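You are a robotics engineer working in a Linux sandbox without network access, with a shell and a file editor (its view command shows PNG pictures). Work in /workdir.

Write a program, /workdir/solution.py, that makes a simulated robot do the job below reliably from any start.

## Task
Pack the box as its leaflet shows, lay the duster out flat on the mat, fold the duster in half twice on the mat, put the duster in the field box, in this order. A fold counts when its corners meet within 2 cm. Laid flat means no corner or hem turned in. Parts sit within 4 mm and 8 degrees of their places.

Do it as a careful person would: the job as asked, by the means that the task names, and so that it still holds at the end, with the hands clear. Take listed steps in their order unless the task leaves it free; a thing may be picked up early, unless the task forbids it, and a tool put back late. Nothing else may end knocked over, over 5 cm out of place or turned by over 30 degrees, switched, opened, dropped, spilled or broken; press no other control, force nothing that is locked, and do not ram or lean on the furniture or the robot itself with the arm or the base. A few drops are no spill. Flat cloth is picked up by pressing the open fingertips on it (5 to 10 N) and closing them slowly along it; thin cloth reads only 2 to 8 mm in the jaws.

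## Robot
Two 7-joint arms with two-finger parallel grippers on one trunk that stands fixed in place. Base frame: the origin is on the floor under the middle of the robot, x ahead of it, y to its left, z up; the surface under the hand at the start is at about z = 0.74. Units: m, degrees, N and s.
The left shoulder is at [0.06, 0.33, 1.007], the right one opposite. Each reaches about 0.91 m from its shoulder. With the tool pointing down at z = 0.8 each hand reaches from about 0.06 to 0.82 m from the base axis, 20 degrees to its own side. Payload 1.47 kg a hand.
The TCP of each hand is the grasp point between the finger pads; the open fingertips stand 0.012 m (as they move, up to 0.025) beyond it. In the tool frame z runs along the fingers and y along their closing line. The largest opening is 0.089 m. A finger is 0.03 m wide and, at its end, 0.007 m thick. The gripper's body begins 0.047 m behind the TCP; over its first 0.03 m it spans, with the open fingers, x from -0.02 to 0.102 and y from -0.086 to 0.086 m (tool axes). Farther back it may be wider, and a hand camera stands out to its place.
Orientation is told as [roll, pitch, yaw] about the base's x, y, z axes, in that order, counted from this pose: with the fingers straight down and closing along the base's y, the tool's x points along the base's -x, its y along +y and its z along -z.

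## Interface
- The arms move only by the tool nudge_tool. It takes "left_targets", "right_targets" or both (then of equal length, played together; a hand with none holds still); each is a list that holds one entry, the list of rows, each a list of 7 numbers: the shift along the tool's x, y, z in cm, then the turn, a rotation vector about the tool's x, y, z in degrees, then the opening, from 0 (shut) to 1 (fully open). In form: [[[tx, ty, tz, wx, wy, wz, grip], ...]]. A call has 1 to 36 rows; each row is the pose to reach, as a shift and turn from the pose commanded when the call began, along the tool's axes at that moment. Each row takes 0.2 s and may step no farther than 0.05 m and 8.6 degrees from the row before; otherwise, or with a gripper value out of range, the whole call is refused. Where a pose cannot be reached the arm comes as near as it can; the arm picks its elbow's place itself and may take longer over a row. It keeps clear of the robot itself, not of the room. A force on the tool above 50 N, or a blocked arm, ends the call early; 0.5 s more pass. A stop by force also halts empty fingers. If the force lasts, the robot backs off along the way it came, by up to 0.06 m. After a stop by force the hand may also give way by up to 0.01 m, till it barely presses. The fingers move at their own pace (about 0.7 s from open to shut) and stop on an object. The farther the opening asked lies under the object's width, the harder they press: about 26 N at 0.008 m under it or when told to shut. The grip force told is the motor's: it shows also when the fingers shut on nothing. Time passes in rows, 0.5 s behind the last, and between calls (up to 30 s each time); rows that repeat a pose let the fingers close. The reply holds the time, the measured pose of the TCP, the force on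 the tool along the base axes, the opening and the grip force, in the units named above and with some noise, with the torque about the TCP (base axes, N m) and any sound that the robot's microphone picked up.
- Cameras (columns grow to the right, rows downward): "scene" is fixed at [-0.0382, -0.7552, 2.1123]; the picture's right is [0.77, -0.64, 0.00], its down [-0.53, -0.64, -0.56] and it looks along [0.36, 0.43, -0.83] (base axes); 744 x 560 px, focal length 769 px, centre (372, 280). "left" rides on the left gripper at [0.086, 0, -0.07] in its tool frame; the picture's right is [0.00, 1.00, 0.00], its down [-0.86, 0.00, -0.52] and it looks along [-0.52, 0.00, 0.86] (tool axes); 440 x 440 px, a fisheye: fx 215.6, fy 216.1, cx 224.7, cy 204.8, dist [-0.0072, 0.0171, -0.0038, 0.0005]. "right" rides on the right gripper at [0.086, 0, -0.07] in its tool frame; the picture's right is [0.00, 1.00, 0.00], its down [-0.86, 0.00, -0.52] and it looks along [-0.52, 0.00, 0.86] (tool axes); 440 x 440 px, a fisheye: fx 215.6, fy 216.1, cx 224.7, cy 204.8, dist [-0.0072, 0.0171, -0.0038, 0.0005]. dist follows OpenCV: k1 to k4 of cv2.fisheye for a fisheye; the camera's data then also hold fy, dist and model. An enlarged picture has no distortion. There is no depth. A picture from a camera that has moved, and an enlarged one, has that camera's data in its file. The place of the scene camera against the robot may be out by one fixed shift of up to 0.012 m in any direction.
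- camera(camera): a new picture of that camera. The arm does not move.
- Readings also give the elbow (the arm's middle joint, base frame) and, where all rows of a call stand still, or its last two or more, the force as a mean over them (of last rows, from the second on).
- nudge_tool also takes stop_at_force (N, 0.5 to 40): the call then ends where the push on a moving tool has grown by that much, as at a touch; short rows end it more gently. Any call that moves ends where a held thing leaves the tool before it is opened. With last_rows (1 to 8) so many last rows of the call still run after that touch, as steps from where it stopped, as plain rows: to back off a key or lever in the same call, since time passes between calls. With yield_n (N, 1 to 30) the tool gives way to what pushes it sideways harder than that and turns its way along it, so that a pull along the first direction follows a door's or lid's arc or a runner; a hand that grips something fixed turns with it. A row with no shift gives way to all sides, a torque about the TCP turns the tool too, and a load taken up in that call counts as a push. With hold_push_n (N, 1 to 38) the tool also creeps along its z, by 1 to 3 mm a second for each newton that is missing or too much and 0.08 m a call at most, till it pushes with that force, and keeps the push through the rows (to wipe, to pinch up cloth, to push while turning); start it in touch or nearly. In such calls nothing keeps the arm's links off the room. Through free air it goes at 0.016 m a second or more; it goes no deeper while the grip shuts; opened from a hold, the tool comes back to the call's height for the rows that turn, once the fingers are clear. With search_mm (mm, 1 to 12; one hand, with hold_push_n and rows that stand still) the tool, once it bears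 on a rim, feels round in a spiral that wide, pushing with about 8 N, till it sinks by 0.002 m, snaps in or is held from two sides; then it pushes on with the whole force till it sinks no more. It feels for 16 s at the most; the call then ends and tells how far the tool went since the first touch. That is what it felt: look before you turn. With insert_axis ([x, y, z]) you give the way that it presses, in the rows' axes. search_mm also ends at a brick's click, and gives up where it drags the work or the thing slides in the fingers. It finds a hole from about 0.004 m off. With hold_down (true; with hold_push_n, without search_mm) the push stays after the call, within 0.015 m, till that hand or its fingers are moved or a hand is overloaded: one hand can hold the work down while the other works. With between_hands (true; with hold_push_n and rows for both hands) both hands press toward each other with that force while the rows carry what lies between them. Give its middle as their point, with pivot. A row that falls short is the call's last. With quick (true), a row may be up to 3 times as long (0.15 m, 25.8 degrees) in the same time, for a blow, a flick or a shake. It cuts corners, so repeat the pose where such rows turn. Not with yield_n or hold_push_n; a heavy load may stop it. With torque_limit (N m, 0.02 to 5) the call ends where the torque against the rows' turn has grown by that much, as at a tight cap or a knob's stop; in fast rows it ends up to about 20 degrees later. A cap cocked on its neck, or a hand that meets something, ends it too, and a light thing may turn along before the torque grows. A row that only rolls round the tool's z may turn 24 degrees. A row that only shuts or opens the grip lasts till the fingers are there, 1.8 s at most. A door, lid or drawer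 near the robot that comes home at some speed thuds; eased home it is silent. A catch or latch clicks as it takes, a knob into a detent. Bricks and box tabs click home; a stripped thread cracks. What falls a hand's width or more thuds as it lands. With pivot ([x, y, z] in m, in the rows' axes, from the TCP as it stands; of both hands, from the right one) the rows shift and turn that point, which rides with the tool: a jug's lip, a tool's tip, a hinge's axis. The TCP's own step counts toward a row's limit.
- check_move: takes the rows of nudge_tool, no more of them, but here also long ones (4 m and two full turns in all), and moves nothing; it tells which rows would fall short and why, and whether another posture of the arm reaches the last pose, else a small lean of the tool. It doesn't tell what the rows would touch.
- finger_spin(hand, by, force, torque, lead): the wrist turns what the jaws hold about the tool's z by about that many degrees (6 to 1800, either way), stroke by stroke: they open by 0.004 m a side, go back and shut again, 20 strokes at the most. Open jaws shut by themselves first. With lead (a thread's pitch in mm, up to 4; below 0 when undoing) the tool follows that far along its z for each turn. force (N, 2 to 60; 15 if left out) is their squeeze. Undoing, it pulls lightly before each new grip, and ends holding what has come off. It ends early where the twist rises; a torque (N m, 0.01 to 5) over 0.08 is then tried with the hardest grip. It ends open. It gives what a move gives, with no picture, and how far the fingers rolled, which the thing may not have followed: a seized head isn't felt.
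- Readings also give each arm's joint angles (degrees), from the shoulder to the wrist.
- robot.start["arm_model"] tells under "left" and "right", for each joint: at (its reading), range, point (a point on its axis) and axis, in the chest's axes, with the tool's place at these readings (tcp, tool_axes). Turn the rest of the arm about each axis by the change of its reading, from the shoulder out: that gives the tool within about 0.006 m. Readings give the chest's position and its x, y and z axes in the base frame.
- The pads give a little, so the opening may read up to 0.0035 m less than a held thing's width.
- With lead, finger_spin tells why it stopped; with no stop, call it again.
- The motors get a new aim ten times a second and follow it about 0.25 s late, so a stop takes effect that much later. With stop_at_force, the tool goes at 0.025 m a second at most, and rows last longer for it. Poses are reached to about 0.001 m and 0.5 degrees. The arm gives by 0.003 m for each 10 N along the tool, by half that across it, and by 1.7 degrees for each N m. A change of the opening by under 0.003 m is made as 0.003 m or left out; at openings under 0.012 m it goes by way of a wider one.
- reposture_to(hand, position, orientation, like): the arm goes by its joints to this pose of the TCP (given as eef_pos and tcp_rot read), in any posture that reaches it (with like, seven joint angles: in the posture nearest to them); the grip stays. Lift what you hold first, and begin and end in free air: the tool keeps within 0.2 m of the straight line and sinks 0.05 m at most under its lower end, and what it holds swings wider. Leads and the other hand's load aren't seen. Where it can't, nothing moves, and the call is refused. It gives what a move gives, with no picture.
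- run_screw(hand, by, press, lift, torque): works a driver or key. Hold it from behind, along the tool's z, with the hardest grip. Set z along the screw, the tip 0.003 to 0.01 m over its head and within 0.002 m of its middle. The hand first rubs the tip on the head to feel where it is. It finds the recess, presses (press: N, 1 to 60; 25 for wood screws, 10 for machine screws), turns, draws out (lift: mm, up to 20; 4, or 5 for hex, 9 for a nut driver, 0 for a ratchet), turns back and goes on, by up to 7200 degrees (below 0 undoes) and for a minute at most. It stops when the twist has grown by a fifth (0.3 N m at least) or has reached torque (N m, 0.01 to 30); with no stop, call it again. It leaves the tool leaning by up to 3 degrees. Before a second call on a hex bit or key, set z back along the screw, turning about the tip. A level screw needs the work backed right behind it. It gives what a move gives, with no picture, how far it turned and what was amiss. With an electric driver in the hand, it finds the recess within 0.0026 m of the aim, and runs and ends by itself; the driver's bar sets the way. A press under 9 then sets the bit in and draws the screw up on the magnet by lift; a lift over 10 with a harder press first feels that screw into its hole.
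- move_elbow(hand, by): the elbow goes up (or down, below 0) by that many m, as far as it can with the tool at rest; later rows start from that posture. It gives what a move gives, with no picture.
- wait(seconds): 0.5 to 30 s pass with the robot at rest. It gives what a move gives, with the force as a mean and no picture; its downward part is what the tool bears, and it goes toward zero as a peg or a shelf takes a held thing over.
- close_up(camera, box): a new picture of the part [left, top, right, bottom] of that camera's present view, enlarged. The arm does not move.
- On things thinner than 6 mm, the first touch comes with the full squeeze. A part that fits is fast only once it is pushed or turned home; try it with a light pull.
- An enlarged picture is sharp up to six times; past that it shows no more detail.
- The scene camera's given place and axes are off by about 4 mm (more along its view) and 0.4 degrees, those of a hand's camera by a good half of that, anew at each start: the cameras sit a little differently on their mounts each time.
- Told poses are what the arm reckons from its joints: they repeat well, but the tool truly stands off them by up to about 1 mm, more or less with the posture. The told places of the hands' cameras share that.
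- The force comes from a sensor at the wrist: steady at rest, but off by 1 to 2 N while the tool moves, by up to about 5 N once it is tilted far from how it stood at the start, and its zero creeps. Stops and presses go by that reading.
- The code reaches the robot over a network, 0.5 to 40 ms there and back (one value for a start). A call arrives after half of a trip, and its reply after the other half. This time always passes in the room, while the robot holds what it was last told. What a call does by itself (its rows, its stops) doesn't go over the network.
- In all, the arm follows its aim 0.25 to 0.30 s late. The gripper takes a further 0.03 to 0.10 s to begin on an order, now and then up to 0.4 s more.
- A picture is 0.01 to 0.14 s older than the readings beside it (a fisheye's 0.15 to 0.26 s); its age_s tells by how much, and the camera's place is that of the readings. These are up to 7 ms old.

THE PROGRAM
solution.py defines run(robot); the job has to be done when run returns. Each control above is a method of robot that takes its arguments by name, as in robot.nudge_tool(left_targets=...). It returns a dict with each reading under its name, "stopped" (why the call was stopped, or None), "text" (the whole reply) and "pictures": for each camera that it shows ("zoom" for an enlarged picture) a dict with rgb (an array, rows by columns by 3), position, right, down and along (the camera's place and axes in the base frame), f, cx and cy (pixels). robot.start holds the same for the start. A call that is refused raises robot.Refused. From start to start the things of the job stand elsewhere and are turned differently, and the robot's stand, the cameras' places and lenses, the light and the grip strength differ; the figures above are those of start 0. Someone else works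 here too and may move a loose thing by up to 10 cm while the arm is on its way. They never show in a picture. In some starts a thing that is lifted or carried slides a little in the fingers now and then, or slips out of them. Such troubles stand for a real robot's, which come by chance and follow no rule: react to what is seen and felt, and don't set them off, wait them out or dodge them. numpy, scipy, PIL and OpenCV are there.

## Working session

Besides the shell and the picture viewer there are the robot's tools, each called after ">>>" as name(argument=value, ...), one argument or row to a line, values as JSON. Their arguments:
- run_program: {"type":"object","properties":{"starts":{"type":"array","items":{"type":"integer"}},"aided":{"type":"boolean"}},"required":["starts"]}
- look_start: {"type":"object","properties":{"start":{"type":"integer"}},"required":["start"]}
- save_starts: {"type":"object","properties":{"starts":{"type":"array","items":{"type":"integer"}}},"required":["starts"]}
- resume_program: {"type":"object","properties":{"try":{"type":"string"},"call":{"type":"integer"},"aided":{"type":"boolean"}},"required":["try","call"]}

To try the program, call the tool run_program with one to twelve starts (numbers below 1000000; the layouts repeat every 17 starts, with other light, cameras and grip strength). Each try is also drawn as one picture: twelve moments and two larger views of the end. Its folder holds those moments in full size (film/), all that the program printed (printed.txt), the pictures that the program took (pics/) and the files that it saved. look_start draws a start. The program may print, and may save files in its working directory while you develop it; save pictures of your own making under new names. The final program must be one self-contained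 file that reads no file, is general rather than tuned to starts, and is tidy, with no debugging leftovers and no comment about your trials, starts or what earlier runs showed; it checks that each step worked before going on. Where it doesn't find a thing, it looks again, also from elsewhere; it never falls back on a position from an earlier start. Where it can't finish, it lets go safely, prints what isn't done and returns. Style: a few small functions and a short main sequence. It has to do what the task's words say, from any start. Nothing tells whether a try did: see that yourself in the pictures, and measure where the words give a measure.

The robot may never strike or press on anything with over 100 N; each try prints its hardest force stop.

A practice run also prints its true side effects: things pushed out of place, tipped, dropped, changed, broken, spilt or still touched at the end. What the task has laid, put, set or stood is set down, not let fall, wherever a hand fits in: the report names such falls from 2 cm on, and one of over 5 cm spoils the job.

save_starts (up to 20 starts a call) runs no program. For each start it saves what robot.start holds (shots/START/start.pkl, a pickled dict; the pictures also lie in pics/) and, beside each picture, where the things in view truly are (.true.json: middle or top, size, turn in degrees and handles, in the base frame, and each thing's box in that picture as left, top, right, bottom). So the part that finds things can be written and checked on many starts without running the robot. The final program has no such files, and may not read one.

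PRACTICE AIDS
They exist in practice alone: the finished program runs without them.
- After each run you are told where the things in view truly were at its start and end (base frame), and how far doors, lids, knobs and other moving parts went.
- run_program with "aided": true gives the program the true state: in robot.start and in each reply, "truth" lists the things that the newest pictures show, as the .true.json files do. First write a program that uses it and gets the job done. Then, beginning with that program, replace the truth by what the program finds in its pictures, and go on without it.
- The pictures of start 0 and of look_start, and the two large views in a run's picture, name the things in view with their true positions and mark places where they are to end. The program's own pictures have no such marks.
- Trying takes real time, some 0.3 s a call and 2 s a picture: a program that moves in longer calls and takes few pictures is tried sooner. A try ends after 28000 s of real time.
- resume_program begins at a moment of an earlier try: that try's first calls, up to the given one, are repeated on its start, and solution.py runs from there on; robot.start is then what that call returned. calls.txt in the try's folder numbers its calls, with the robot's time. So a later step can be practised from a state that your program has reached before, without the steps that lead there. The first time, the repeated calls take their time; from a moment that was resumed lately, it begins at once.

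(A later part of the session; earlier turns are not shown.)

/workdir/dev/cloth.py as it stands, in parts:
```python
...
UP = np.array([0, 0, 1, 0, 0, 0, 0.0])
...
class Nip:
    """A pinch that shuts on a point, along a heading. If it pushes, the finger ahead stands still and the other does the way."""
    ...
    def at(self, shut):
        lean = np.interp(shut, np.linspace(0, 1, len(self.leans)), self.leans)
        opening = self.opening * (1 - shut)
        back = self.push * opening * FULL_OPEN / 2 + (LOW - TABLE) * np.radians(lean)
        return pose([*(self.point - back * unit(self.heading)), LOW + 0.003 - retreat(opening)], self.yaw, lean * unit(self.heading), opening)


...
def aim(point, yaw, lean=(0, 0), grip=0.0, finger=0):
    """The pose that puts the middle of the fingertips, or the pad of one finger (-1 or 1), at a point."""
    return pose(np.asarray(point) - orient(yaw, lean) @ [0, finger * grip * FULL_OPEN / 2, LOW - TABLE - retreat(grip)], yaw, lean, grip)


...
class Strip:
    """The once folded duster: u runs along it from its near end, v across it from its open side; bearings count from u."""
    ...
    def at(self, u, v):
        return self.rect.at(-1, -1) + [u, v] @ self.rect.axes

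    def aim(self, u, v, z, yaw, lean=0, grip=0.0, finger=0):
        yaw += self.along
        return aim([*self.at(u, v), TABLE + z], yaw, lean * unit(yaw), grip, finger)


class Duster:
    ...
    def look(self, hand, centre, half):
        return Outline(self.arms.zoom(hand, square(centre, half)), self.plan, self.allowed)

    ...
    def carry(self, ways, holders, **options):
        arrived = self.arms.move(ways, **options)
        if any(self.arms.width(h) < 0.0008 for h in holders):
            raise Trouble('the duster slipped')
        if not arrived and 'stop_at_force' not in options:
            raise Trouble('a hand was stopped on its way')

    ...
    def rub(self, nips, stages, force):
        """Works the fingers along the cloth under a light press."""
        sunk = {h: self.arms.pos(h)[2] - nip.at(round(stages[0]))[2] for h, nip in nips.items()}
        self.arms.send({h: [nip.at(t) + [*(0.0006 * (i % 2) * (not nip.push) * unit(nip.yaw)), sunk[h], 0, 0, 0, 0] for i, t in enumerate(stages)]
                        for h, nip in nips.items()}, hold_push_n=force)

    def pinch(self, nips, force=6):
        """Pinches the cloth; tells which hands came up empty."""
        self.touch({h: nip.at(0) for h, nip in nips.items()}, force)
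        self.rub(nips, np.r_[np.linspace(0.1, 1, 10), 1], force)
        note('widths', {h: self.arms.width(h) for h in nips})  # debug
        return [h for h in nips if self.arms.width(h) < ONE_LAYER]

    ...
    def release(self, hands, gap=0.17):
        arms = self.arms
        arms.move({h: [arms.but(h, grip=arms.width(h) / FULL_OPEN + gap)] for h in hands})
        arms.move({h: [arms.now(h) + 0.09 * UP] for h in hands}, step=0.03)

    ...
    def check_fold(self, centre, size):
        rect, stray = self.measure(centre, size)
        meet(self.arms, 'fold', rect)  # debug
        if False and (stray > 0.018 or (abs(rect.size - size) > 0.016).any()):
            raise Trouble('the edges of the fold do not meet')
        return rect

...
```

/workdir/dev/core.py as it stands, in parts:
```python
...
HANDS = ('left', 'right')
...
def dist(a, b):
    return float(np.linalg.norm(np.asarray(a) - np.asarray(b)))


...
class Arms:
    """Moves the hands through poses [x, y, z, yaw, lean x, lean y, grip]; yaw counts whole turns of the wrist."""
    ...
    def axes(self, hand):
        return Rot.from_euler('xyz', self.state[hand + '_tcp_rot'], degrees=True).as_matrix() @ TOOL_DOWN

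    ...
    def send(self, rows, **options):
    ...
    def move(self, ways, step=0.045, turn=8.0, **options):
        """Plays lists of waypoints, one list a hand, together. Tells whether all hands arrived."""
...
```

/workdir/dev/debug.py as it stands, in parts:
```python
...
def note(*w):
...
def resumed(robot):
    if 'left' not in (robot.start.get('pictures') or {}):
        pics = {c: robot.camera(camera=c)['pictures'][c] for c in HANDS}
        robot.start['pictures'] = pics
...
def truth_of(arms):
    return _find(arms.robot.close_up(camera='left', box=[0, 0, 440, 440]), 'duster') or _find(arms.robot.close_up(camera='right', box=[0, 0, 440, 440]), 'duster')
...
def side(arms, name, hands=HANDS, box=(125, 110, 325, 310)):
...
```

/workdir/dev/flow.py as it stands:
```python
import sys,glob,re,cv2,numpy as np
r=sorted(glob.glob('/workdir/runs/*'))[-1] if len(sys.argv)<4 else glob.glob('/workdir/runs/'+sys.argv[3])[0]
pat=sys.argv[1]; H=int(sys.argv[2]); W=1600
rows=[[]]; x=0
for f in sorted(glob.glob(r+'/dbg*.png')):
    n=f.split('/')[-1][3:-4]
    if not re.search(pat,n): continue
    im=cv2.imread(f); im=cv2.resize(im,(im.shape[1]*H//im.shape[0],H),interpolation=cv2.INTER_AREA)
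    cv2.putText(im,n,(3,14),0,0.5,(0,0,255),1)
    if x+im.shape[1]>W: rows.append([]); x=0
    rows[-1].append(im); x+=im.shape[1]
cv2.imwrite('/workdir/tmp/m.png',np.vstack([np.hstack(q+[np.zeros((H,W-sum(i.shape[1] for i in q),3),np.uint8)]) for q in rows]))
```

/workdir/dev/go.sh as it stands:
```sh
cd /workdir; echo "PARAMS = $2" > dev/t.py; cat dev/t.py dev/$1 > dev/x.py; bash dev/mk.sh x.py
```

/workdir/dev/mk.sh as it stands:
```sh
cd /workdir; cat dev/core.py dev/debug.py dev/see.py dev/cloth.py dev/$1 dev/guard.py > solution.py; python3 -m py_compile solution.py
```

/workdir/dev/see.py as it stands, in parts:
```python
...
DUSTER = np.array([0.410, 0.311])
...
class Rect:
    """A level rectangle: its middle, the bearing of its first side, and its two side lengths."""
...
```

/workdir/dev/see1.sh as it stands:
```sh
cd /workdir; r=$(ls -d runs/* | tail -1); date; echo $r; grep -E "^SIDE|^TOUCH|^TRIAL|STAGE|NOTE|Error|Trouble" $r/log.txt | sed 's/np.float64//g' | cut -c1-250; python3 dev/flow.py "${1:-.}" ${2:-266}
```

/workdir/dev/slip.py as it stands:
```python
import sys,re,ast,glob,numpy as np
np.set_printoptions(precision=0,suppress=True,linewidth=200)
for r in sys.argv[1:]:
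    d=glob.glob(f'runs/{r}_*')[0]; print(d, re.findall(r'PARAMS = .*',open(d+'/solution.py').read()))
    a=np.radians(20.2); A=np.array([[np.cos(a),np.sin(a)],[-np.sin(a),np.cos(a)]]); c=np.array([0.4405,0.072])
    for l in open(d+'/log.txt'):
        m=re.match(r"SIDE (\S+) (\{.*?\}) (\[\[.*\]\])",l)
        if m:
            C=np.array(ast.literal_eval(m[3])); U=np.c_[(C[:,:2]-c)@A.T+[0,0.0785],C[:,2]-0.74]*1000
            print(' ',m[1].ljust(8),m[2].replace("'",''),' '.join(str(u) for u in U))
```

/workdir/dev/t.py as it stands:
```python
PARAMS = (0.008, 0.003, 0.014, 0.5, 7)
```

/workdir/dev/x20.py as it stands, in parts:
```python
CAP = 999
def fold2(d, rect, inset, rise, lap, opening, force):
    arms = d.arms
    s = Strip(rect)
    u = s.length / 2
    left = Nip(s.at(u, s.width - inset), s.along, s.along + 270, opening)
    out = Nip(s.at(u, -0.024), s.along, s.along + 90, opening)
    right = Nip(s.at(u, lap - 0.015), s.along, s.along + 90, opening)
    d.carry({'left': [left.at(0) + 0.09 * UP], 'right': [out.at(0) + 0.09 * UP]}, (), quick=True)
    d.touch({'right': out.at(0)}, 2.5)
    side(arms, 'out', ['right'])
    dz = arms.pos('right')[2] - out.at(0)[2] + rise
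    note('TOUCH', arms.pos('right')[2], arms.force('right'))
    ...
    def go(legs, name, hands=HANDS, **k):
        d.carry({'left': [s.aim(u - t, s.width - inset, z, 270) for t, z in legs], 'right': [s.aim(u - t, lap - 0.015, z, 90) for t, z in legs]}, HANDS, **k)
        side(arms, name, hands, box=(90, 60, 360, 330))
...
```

View /workdir/tmp/m.png

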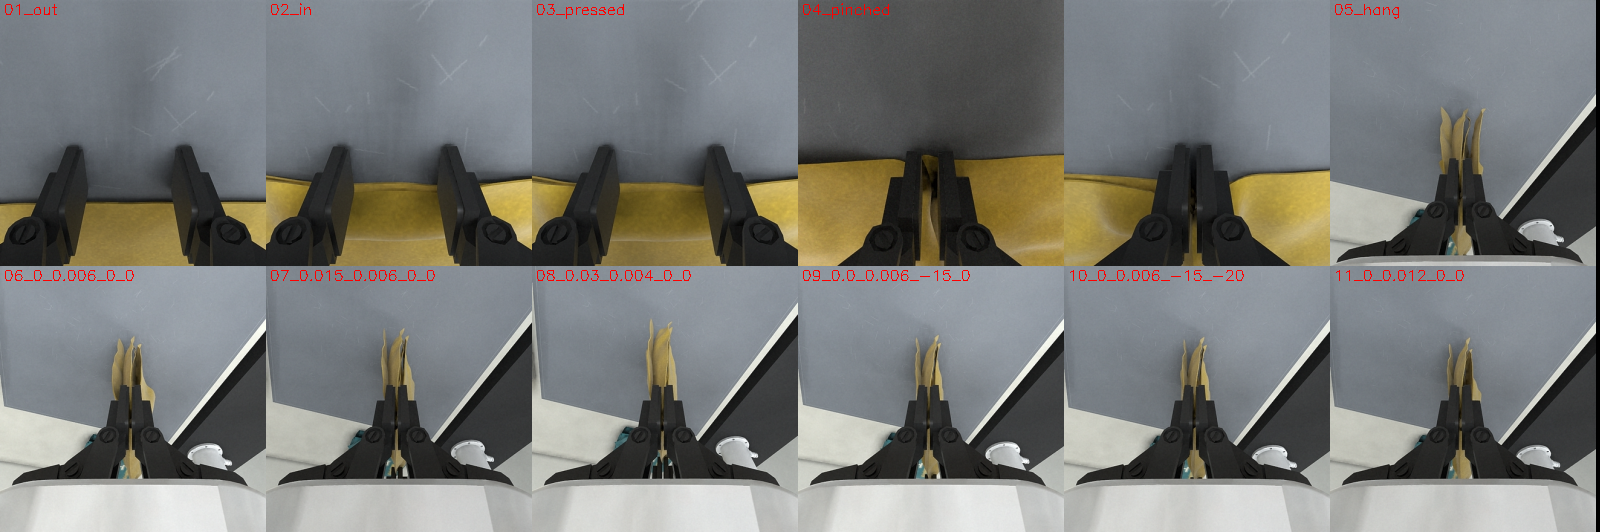

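```bash
cd /workdir; python3 - <<'E'
s=open('dev/x20.py').read()
s=s.replace("def fold2(d, rect, inset, rise, lap, opening, force):","def fold2(d, rect, inset, rise, lap, opening, force, taut):")
s=s.replace("s.aim(u - t, lap - 0.015, z, 90) for","s.aim(u - t, lap - 0.015 - taut, z, 90) for")
open('dev/x20.py','w').write(s)
E
bash dev/go.sh x20.py "(0.008, 0.003, 0.014, 0.5, 7, 0.011)"
```

```text
(no output)
```

>>> resume_program(
  try="020_start4",
  call=83,
  aided=true,
)

```text
start 4: the program ran to its end; ended at 203 s after 35 calls; force stops 0; side effects: none; picture: runs/051_start4/film.png
truly, at the start (base frame, m): flight pack middle [0.573, -0.399, 0.795], turned -76.0 degrees; flight pack middle [0.629, -0.392, 0.795], turned -90.0 degrees; glue bottle middle [0.649, -0.498, 0.791], turned 60.0 degrees; propeller tube middle [0.657, -0.307, 0.807], turned -171.0 degrees; cell checker middle [0.582, -0.488, 0.778], turned 131.0 degrees; duster middle [0.688, 0.021, 0.763], its own corners [[0.624, 0.107, 0.741], [0.597, 0.017, 0.748], [0.799, -0.068, 0.741], [0.64, 0.078, 0.784]], 18% lying open; mat top [0.482, 0.024, 0.74], turned -90.0 degrees; field box top [0.343, -0.421, 0.746], turned -90.0 degrees; field box middle [0.375, -0.421, 0.763], turned -90.0 degrees; field box leaflet middle [0.861, -0.318, 0.873], turned -95.0 degrees; teal t-shirt middle [0.881, 0.114, 0.779], its own corners (two of the hem, then the upper outer ends) [[0.8, 0.119, 0.746], [0.876, 0.137, 0.745], [0.897, 0.015, 0.745], [0.82, 0.187, 0.747]], the middle of its top edge [0.973, 0.061, 0.746], 17% lying open; laundry tub middle [0.872, 0.104, 0.782], turned -90.0 degrees; folded teal t-shirt middle [0.378, 0.461, 0.771], turned -89.0 degrees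; folded teal t-shirt middle [0.376, 0.453, 0.75], turned -91.0 degrees
truly, at the end (base frame, m): flight pack middle [0.573, -0.399, 0.795], turned -76.0 degrees; flight pack middle [0.629, -0.392, 0.795], turned -90.0 degrees; glue bottle middle [0.649, -0.498, 0.791], turned 60.0 degrees; propeller tube middle [0.657, -0.307, 0.807], turned -171.0 degrees; cell checker middle [0.582, -0.488, 0.778], turned 131.0 degrees; duster middle [0.398, 0.054, 0.745], its own corners [[0.524, 0.012, 0.741], [0.518, 0.018, 0.744], [0.511, 0.021, 0.741], [0.514, 0.032, 0.741]], 27% lying open; mat top [0.482, 0.024, 0.74], turned -90.0 degrees; field box top [0.343, -0.421, 0.746], turned -90.0 degrees; field box middle [0.375, -0.421, 0.763], turned -90.0 degrees
```

```bash
cd /workdir; bash dev/see1.sh '0[4-9]|10' 320 | grep -v SIDE; python3 dev/slip.py $(ls runs | tail -1 | cut -c1-3)
```

```text
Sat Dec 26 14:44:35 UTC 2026
runs/051_start4
TOUCH 0.7636 [-0.5 -0.8  2.9]
STAGE fold 202 s [0.211 0.164] d [8, 9, 11, 14, 15, 22] top 0.762 open 0.27
runs/051_start4 ['PARAMS = (0.008, 0.003, 0.014, 0.5, 7, 0.011)']
  out      {left: 0.0448, right: 0.0444} [212.   4.   2.] [208.   1.   5.] [-207.    0.    5.] [-200.    5.    1.]
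  in       {left: 0.0448, right: 0.0444} [211.   3.   3.] [205.  -1.   7.] [-205.   -0.    6.] [-199.    5.    1.]
  pressed  {left: 0.0452, right: 0.0448} [211.   3.   3.] [205.  -1.   7.] [-205.    1.    6.] [-199.    6.    1.]
  pinched  {left: 0.008, right: 0.0032} [195.   5.   2.] [189.   2.   5.] [-187.    0.    6.] [-181.    5.    1.]
  half     {left: 0.0016, right: 0.002} [157.  -9.   3.] [148. -12.   6.] [-154.   -2.    7.] [-153.    2.    1.]
  hang     {left: 0.0016, right: 0.002} [132. -11.   7.] [160.  -5.  12.] [115.  -1.  11.] [133.   7.   7.]
  drag     {left: 0.0016, right: 0.002} [131. -12.   1.] [129.  -5.   4.] [115.   1.   1.] [122.  10.   1.]
  down     {left: 0.002, right: 0.002} [58. -7.  1.] [54.  1.  4.] [49.  6.  1.] [55. 16.  1.]
  off      {left: 0.0168, right: 0.0168} [58. -7.  1.] [54.  1.  4.] [49.  6.  1.] [55. 16.  1.]
```

View /workdir/tmp/m.png

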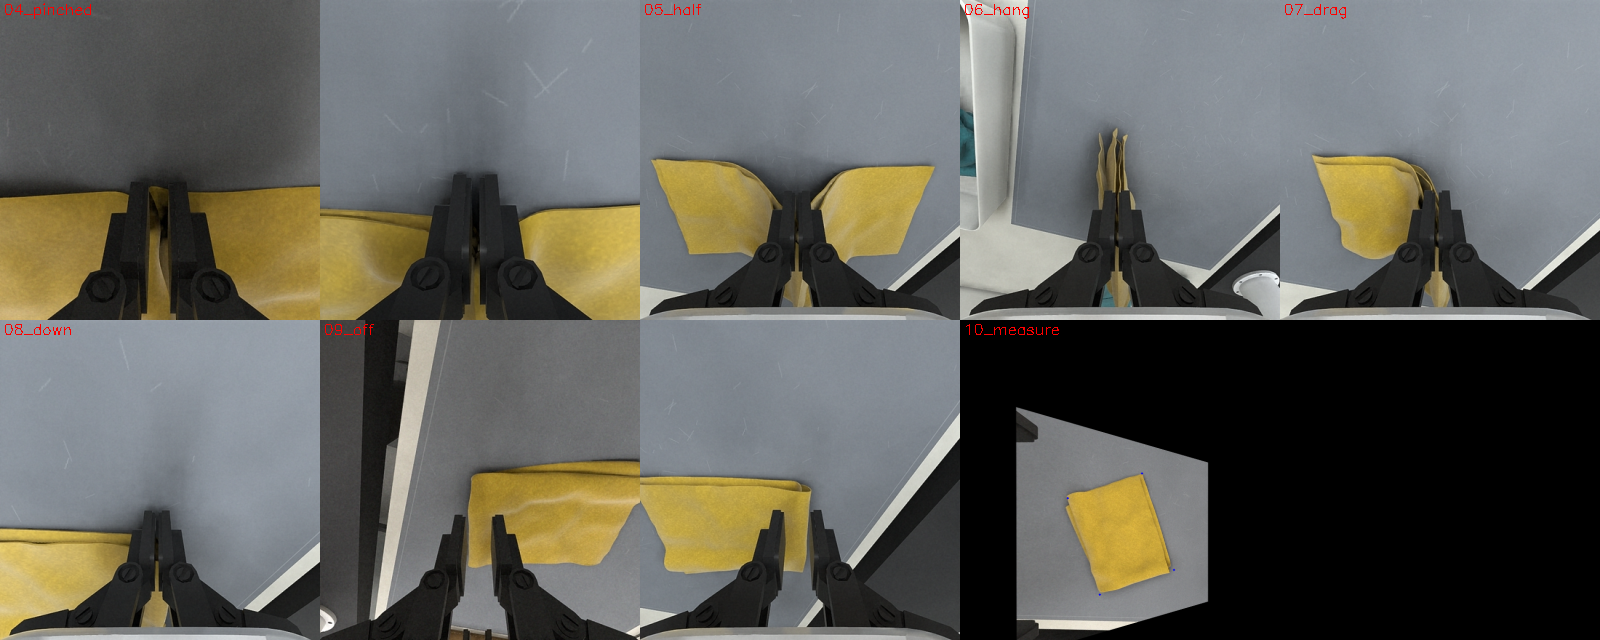

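```bash
cd /workdir; sed -i 's/def fold2(d, rect, inset, rise, lap, opening, force, taut):/def fold2(d, rect, inset, rise, lap, opening, force, taut, bias):/; s/    u = s.length \/ 2$/    u = s.length \/ 2 + bias/' dev/x20.py; sed -i "/side(arms, 'out'/d; /side(arms, 'pressed'/d" dev/x20.py; bash dev/go.sh x20.py "(0.018, 0.003, 0.014, 0.5, 6, 0.010, 0.003)"
```

```text
(no output)
```

>>> resume_program(
  try="020_start4",
  call=83,
  aided=true,
)

```text
start 4: the program ran to its end; ended at 185 s after 15 calls; force stops 0; side effects: pit cloth is still touched; picture: runs/052_start4/film.png
truly, at the start (base frame, m): flight pack middle [0.573, -0.399, 0.795], turned -76.0 degrees; flight pack middle [0.629, -0.392, 0.795], turned -90.0 degrees; glue bottle middle [0.649, -0.498, 0.791], turned 60.0 degrees; propeller tube middle [0.657, -0.307, 0.807], turned -171.0 degrees; cell checker middle [0.582, -0.488, 0.778], turned 131.0 degrees; duster middle [0.688, 0.021, 0.763], its own corners [[0.624, 0.107, 0.741], [0.597, 0.017, 0.748], [0.799, -0.068, 0.741], [0.64, 0.078, 0.784]], 18% lying open; mat top [0.482, 0.024, 0.74], turned -90.0 degrees; field box top [0.343, -0.421, 0.746], turned -90.0 degrees; field box middle [0.375, -0.421, 0.763], turned -90.0 degrees; field box leaflet middle [0.861, -0.318, 0.873], turned -95.0 degrees; teal t-shirt middle [0.881, 0.114, 0.779], its own corners (two of the hem, then the upper outer ends) [[0.8, 0.119, 0.746], [0.876, 0.137, 0.745], [0.897, 0.015, 0.745], [0.82, 0.187, 0.747]], the middle of its top edge [0.973, 0.061, 0.746], 17% lying open; laundry tub middle [0.872, 0.104, 0.782], turned -90.0 degrees; folded teal t-shirt middle [0.378, 0.461, 0.771], turned -89.0 degrees; folded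 teal t-shirt middle [0.376, 0.453, 0.75], turned -91.0 degrees
truly, at the end (base frame, m): flight pack middle [0.629, -0.392, 0.795], turned -90.0 degrees; glue bottle middle [0.649, -0.498, 0.791], turned 60.0 degrees; propeller tube middle [0.657, -0.307, 0.807], turned -171.0 degrees; cell checker middle [0.582, -0.488, 0.778], turned 131.0 degrees; duster middle [0.438, 0.088, 0.763], its own corners [[0.621, 0.083, 0.744], [0.617, 0.079, 0.747], [0.309, -0.038, 0.747], [0.309, -0.033, 0.741]], 40% lying open; mat top [0.482, 0.024, 0.74], turned -90.0 degrees; field box top [0.343, -0.421, 0.746], turned -90.0 degrees; folded teal t-shirt middle [0.378, 0.461, 0.771], turned -89.0 degrees; folded teal t-shirt middle [0.376, 0.453, 0.75], turned -91.0 degrees; laundry tub middle [0.872, 0.104, 0.782], turned -90.0 degrees; field box middle [0.375, -0.421, 0.763], turned -90.0 degrees; teal t-shirt middle [0.881, 0.114, 0.779], its own corners (two of the hem, then the upper outer ends) [[0.8, 0.119, 0.746], [0.876, 0.137, 0.745], [0.897, 0.015, 0.745], [0.82, 0.187, 0.747]], the middle of its top edge [0.973, 0.061, 0.746], 17% lying open
EXC <run_path>.Trouble: the duster slipped
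```

```bash
cd /workdir; bash dev/see1.sh '.' 320 | grep -v SIDE; python3 dev/slip.py $(ls runs | tail -1 | cut -c1-3)
```

```text
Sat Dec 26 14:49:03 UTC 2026
runs/052_start4
TOUCH 0.7636 [-1.  -1.   4.4]
    raise Trouble('the duster slipped')
<run_path>.Trouble: the duster slipped
runs/052_start4 ['PARAMS = (0.018, 0.003, 0.014, 0.5, 6, 0.010, 0.003)']
  in       {left: 0.0448, right: 0.0444} [210.   2.   3.] [205.  -0.   6.] [-205.   -0.    6.] [-199.    5.    1.]
  pinched  {left: 0.0044, right: 0.0016} [205.  15.   4.] [200.  12.   7.] [-199.   12.    6.] [-193.   16.    1.]
```

View /workdir/tmp/m.png

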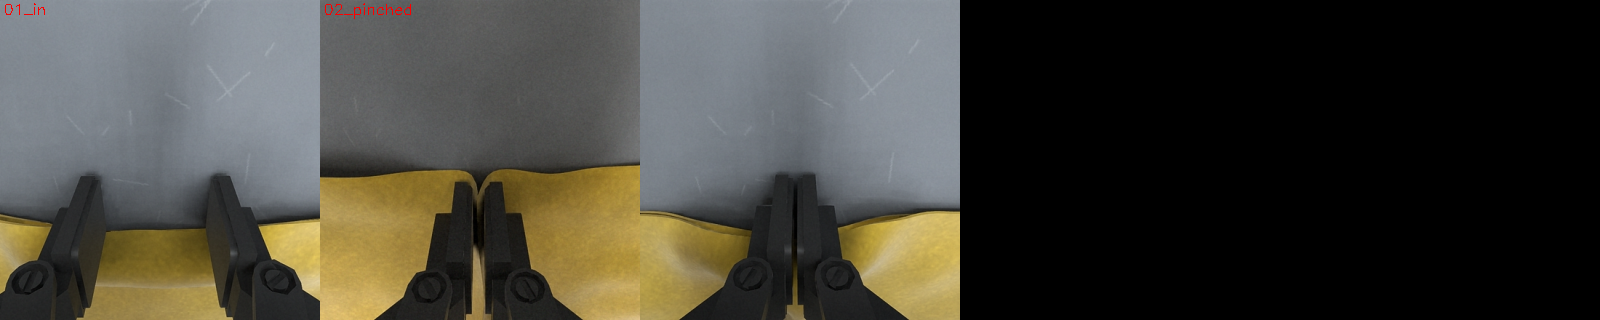

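```bash
cd /workdir; grep -E "rows" runs/052_start4/log.txt | sed -n '3,7p' | cut -c1-260 | sed 's/.*| r/r/'; grep -E "rows" runs/051_start4/log.txt | sed -n '3,7p' | sed 's/.*| r/r/'
cat > dev/x22.py <<'E'


CAP = 999
def fold2(d, rect, inset, back, up, rise, lap, opening, force, taut, bias):
    arms = d.arms
    s = Strip(rect)
    u = s.length / 2 + bias
    left = Nip(s.at(u, s.width - inset), s.along, s.along + 270, opening)
    rq = lambda v, z: s.aim(u, v - 0.015, z, 90, 0, opening)
    d.carry({'left': [left.at(0) + 0.09 * UP], 'right': [rq(-0.01, 0.05)]}, (), quick=True)
    d.pinch({'left': left}, force)
    side(arms, 'left')
    arms.move({'left': [s.aim(u, s.width - inset + back * a, up * b, 270) for a, b in ((0.3, 0.9), (1, 1))]}, step=0.006)
    side(arms, 'back')
    rim = (d.look('right', s.at(u, 0.02), (0.06, 0.06)).rim - s.at(u, 0)) @ s.rect.axes.T
    edge = np.median(rim[(abs(abs(rim[:, 0]) - 0.025) < 0.008) & (rim[:, 1] < 0.03), 1])
    note('TOUCH edge', edge)
    right = Nip(s.at(u, edge + lap - 0.015), s.along, s.along + 90, opening)
    arms.move({'right': [rq(edge - 0.004, rise), rq(edge - 0.004, rise), rq(edge + lap, rise)]}, step=0.012)
    side(arms, 'in', ['right'])
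    arms.send({'right': [right.at(0)] * 4}, hold_push_n=force)
    d.rub({'right': right}, np.r_[np.linspace(0.1, 1, 10), 1], force)
    side(arms, 'pinched', ['right'])
    def go(legs, name, hands=HANDS, **k):
        d.carry({'left': [s.aim(u - t, s.width - inset + taut, z, 270) for t, z in legs], 'right': [s.aim(u - t, 0.004 + lap - 0.015, z, 90) for t, z in legs]}, HANDS, **k)
        side(arms, name, hands, box=(90, 60, 360, 330))
    go([(0, 0.09)], 'half', ['right'], step=0.025)
    C = np.array(truth_of(arms)[0]['own_corners'])
    if max(dist(C[0], C[1]), dist(C[2], C[3])) > 0.04:
        return
    go([(0, 0.2), (-0.13, 0.2)], 'hang', ['right'], step=0.03)
    go([(-0.13, 0.185), (-0.05, 0.14), (0.01, 0.09), (0.1, 0.025), (0.135, 0.008)], 'down', ['right'], step=0.025)
    d.release(HANDS)
    side(arms, 'off', box=(90, 60, 360, 330))
    return d.check_fold(s.at(u - 0.04, 0.078), DUSTER * 0.51)


def run(robot):
    resumed(robot)
    arms = Arms(robot)
    d = Duster(arms, [0.482, 0.024])
    fold2(d, Rect(0.4405, 0.072, 20.2, 0.416, 0.157), *PARAMS)
E
bash dev/go.sh x22.py "(0.032, 0.02, 0.015, 0.006, 0.011, 0.5, 6, 0.004, 0.003)"
```

```text
r [0.479, -0.0228, 0.8556] [0.2, 0.1, 110.4] F [-0.1, -0.3, 0.4] w 0.0444 e [0.12, -0.19, 1.26] q7 90
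r [0.4785, -0.0236, 0.7654] [0.2, 0.0, 109.9] F [0.1, -0.2, 0.6] w 0.0444 e [0.15, -0.15, 1.23] q7 84
r [0.4793, -0.0227, 0.7636] [-0.1, -0.2, 110.4] F [-1.0, -1.0, 4.4] w 0.0448 e [0.15, -0.15, 1.23] q7 83
r [0.47, -0.002, 0.7654] [-0.4, 0.3, 110.5] F [0.1, -0.5, 0.4] w 0.0444 e [0.14, -0.14, 1.22] q7 86
r [0.47, -0.0022, 0.7655] [-0.4, 0.2, 110.4] F [0.2, -0.3, 0.5] w 0.0444 e [0.14, -0.14, 1.22] q7 86
r [0.4758, -0.0244, 0.8554] [0.0, -0.1, 110.4] F [-0.1, -0.3, 0.2] w 0.0444 e [0.12, -0.19, 1.26] q7 90
r [0.4766, -0.0248, 0.7659] [-0.3, 0.3, 110.4] F [0.0, -0.5, 0.4] w 0.0444 e [0.14, -0.15, 1.23] q7 84
r [0.4761, -0.0238, 0.7636] [0.0, -0.1, 109.9] F [-0.5, -0.8, 2.9] w 0.0444 e [0.15, -0.15, 1.23] q7 84
r [0.4677, -0.003, 0.7658] [0.0, -0.1, 110.4] F [0.0, -0.6, 0.9] w 0.0444 e [0.14, -0.14, 1.22] q7 86
r [0.4678, -0.0032, 0.7659] [0.0, -0.2, 110.4] F [0.0, -0.4, 0.7] w 0.0444 e [0.14, -0.14, 1.22] q7 86
```

>>> resume_program(
  try="020_start4",
  call=83,
  aided=true,
)

```text
start 4: the program ran to its end; ended at 185 s after 20 calls; force stops 0; side effects: pit cloth is still touched; picture: runs/053_start4/film.png
truly, at the start (base frame, m): flight pack middle [0.573, -0.399, 0.795], turned -76.0 degrees; flight pack middle [0.629, -0.392, 0.795], turned -90.0 degrees; glue bottle middle [0.649, -0.498, 0.791], turned 60.0 degrees; propeller tube middle [0.657, -0.307, 0.807], turned -171.0 degrees; cell checker middle [0.582, -0.488, 0.778], turned 131.0 degrees; duster middle [0.688, 0.021, 0.763], its own corners [[0.624, 0.107, 0.741], [0.597, 0.017, 0.748], [0.799, -0.068, 0.741], [0.64, 0.078, 0.784]], 18% lying open; mat top [0.482, 0.024, 0.74], turned -90.0 degrees; field box top [0.343, -0.421, 0.746], turned -90.0 degrees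; field box middle [0.375, -0.421, 0.763], turned -90.0 degrees; field box leaflet middle [0.861, -0.318, 0.873], turned -95.0 degrees; teal t-shirt middle [0.881, 0.114, 0.779], its own corners (two of the hem, then the upper outer ends) [[0.8, 0.119, 0.746], [0.876, 0.137, 0.745], [0.897, 0.015, 0.745], [0.82, 0.187, 0.747]], the middle of its top edge [0.973, 0.061, 0.746], 17% lying open; laundry tub middle [0.872, 0.104, 0.782], turned -90.0 degrees; folded teal t-shirt middle [0.378, 0.461, 0.771], turned -89.0 degrees; folded teal t-shirt middle [0.376, 0.453, 0.75], turned -91.0 degrees
truly, at the end (base frame, m): flight pack middle [0.629, -0.392, 0.795], turned -90.0 degrees; glue bottle middle [0.649, -0.498, 0.791], turned 60.0 degrees; propeller tube middle [0.657, -0.307, 0.807], turned -171.0 degrees; cell checker middle [0.582, -0.488, 0.778], turned 131.0 degrees; duster middle [0.437, 0.093, 0.764], its own corners [[0.626, 0.097, 0.742], [0.62, 0.091, 0.745], [0.299, -0.029, 0.747], [0.301, -0.025, 0.741]], 40% lying open; mat top [0.482, 0.024, 0.74], turned -90.0 degrees; field box top [0.343, -0.421, 0.746], turned -90.0 degrees; folded teal t-shirt middle [0.378, 0.461, 0.771], turned -89.0 degrees; folded teal t-shirt middle [0.376, 0.453, 0.75], turned -91.0 degrees; laundry tub middle [0.872, 0.104, 0.782], turned -90.0 degrees; teal t-shirt middle [0.881, 0.114, 0.779], its own corners (two of the hem, then the upper outer ends) [[0.8, 0.119, 0.746], [0.876, 0.137, 0.745], [0.897, 0.015, 0.745], [0.82, 0.187, 0.747]], the middle of its top edge [0.973, 0.061, 0.746], 17% lying open; field box middle [0.375, -0.421, 0.763], turned -90.0 degrees
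EXC <run_path>.Trouble: the duster slipped
```

```bash
cd /workdir; bash dev/see1.sh '.' 266 | grep -v SIDE; python3 dev/slip.py $(ls runs | tail -1 | cut -c1-3)
```

```text
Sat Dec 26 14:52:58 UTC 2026
runs/053_start4
TOUCH edge 0.026152510159125064
    raise Trouble('the duster slipped')
<run_path>.Trouble: the duster slipped
runs/053_start4 ['PARAMS = (0.032, 0.02, 0.015, 0.006, 0.011, 0.5, 6, 0.004, 0.003)']
  left     {left: 0.004, right: 0.0444} [205.  16.   4.] [200.  12.   7.] [-199.   15.    6.] [-193.   18.    1.]
  back     {left: 0.0027, right: 0.0444} [195.  21.   3.] [188.  19.   6.] [-188.   18.    6.] [-184.   20.    1.]
  in       {left: 0.0027, right: 0.0444} [194.  21.   3.] [187.  19.   6.] [-186.   18.    6.] [-183.   21.    1.]
  pinched  {left: 0.0027, right: 0.0} [193.  21.   3.] [185.  19.   6.] [-184.   17.    7.] [-182.   21.    1.]
```

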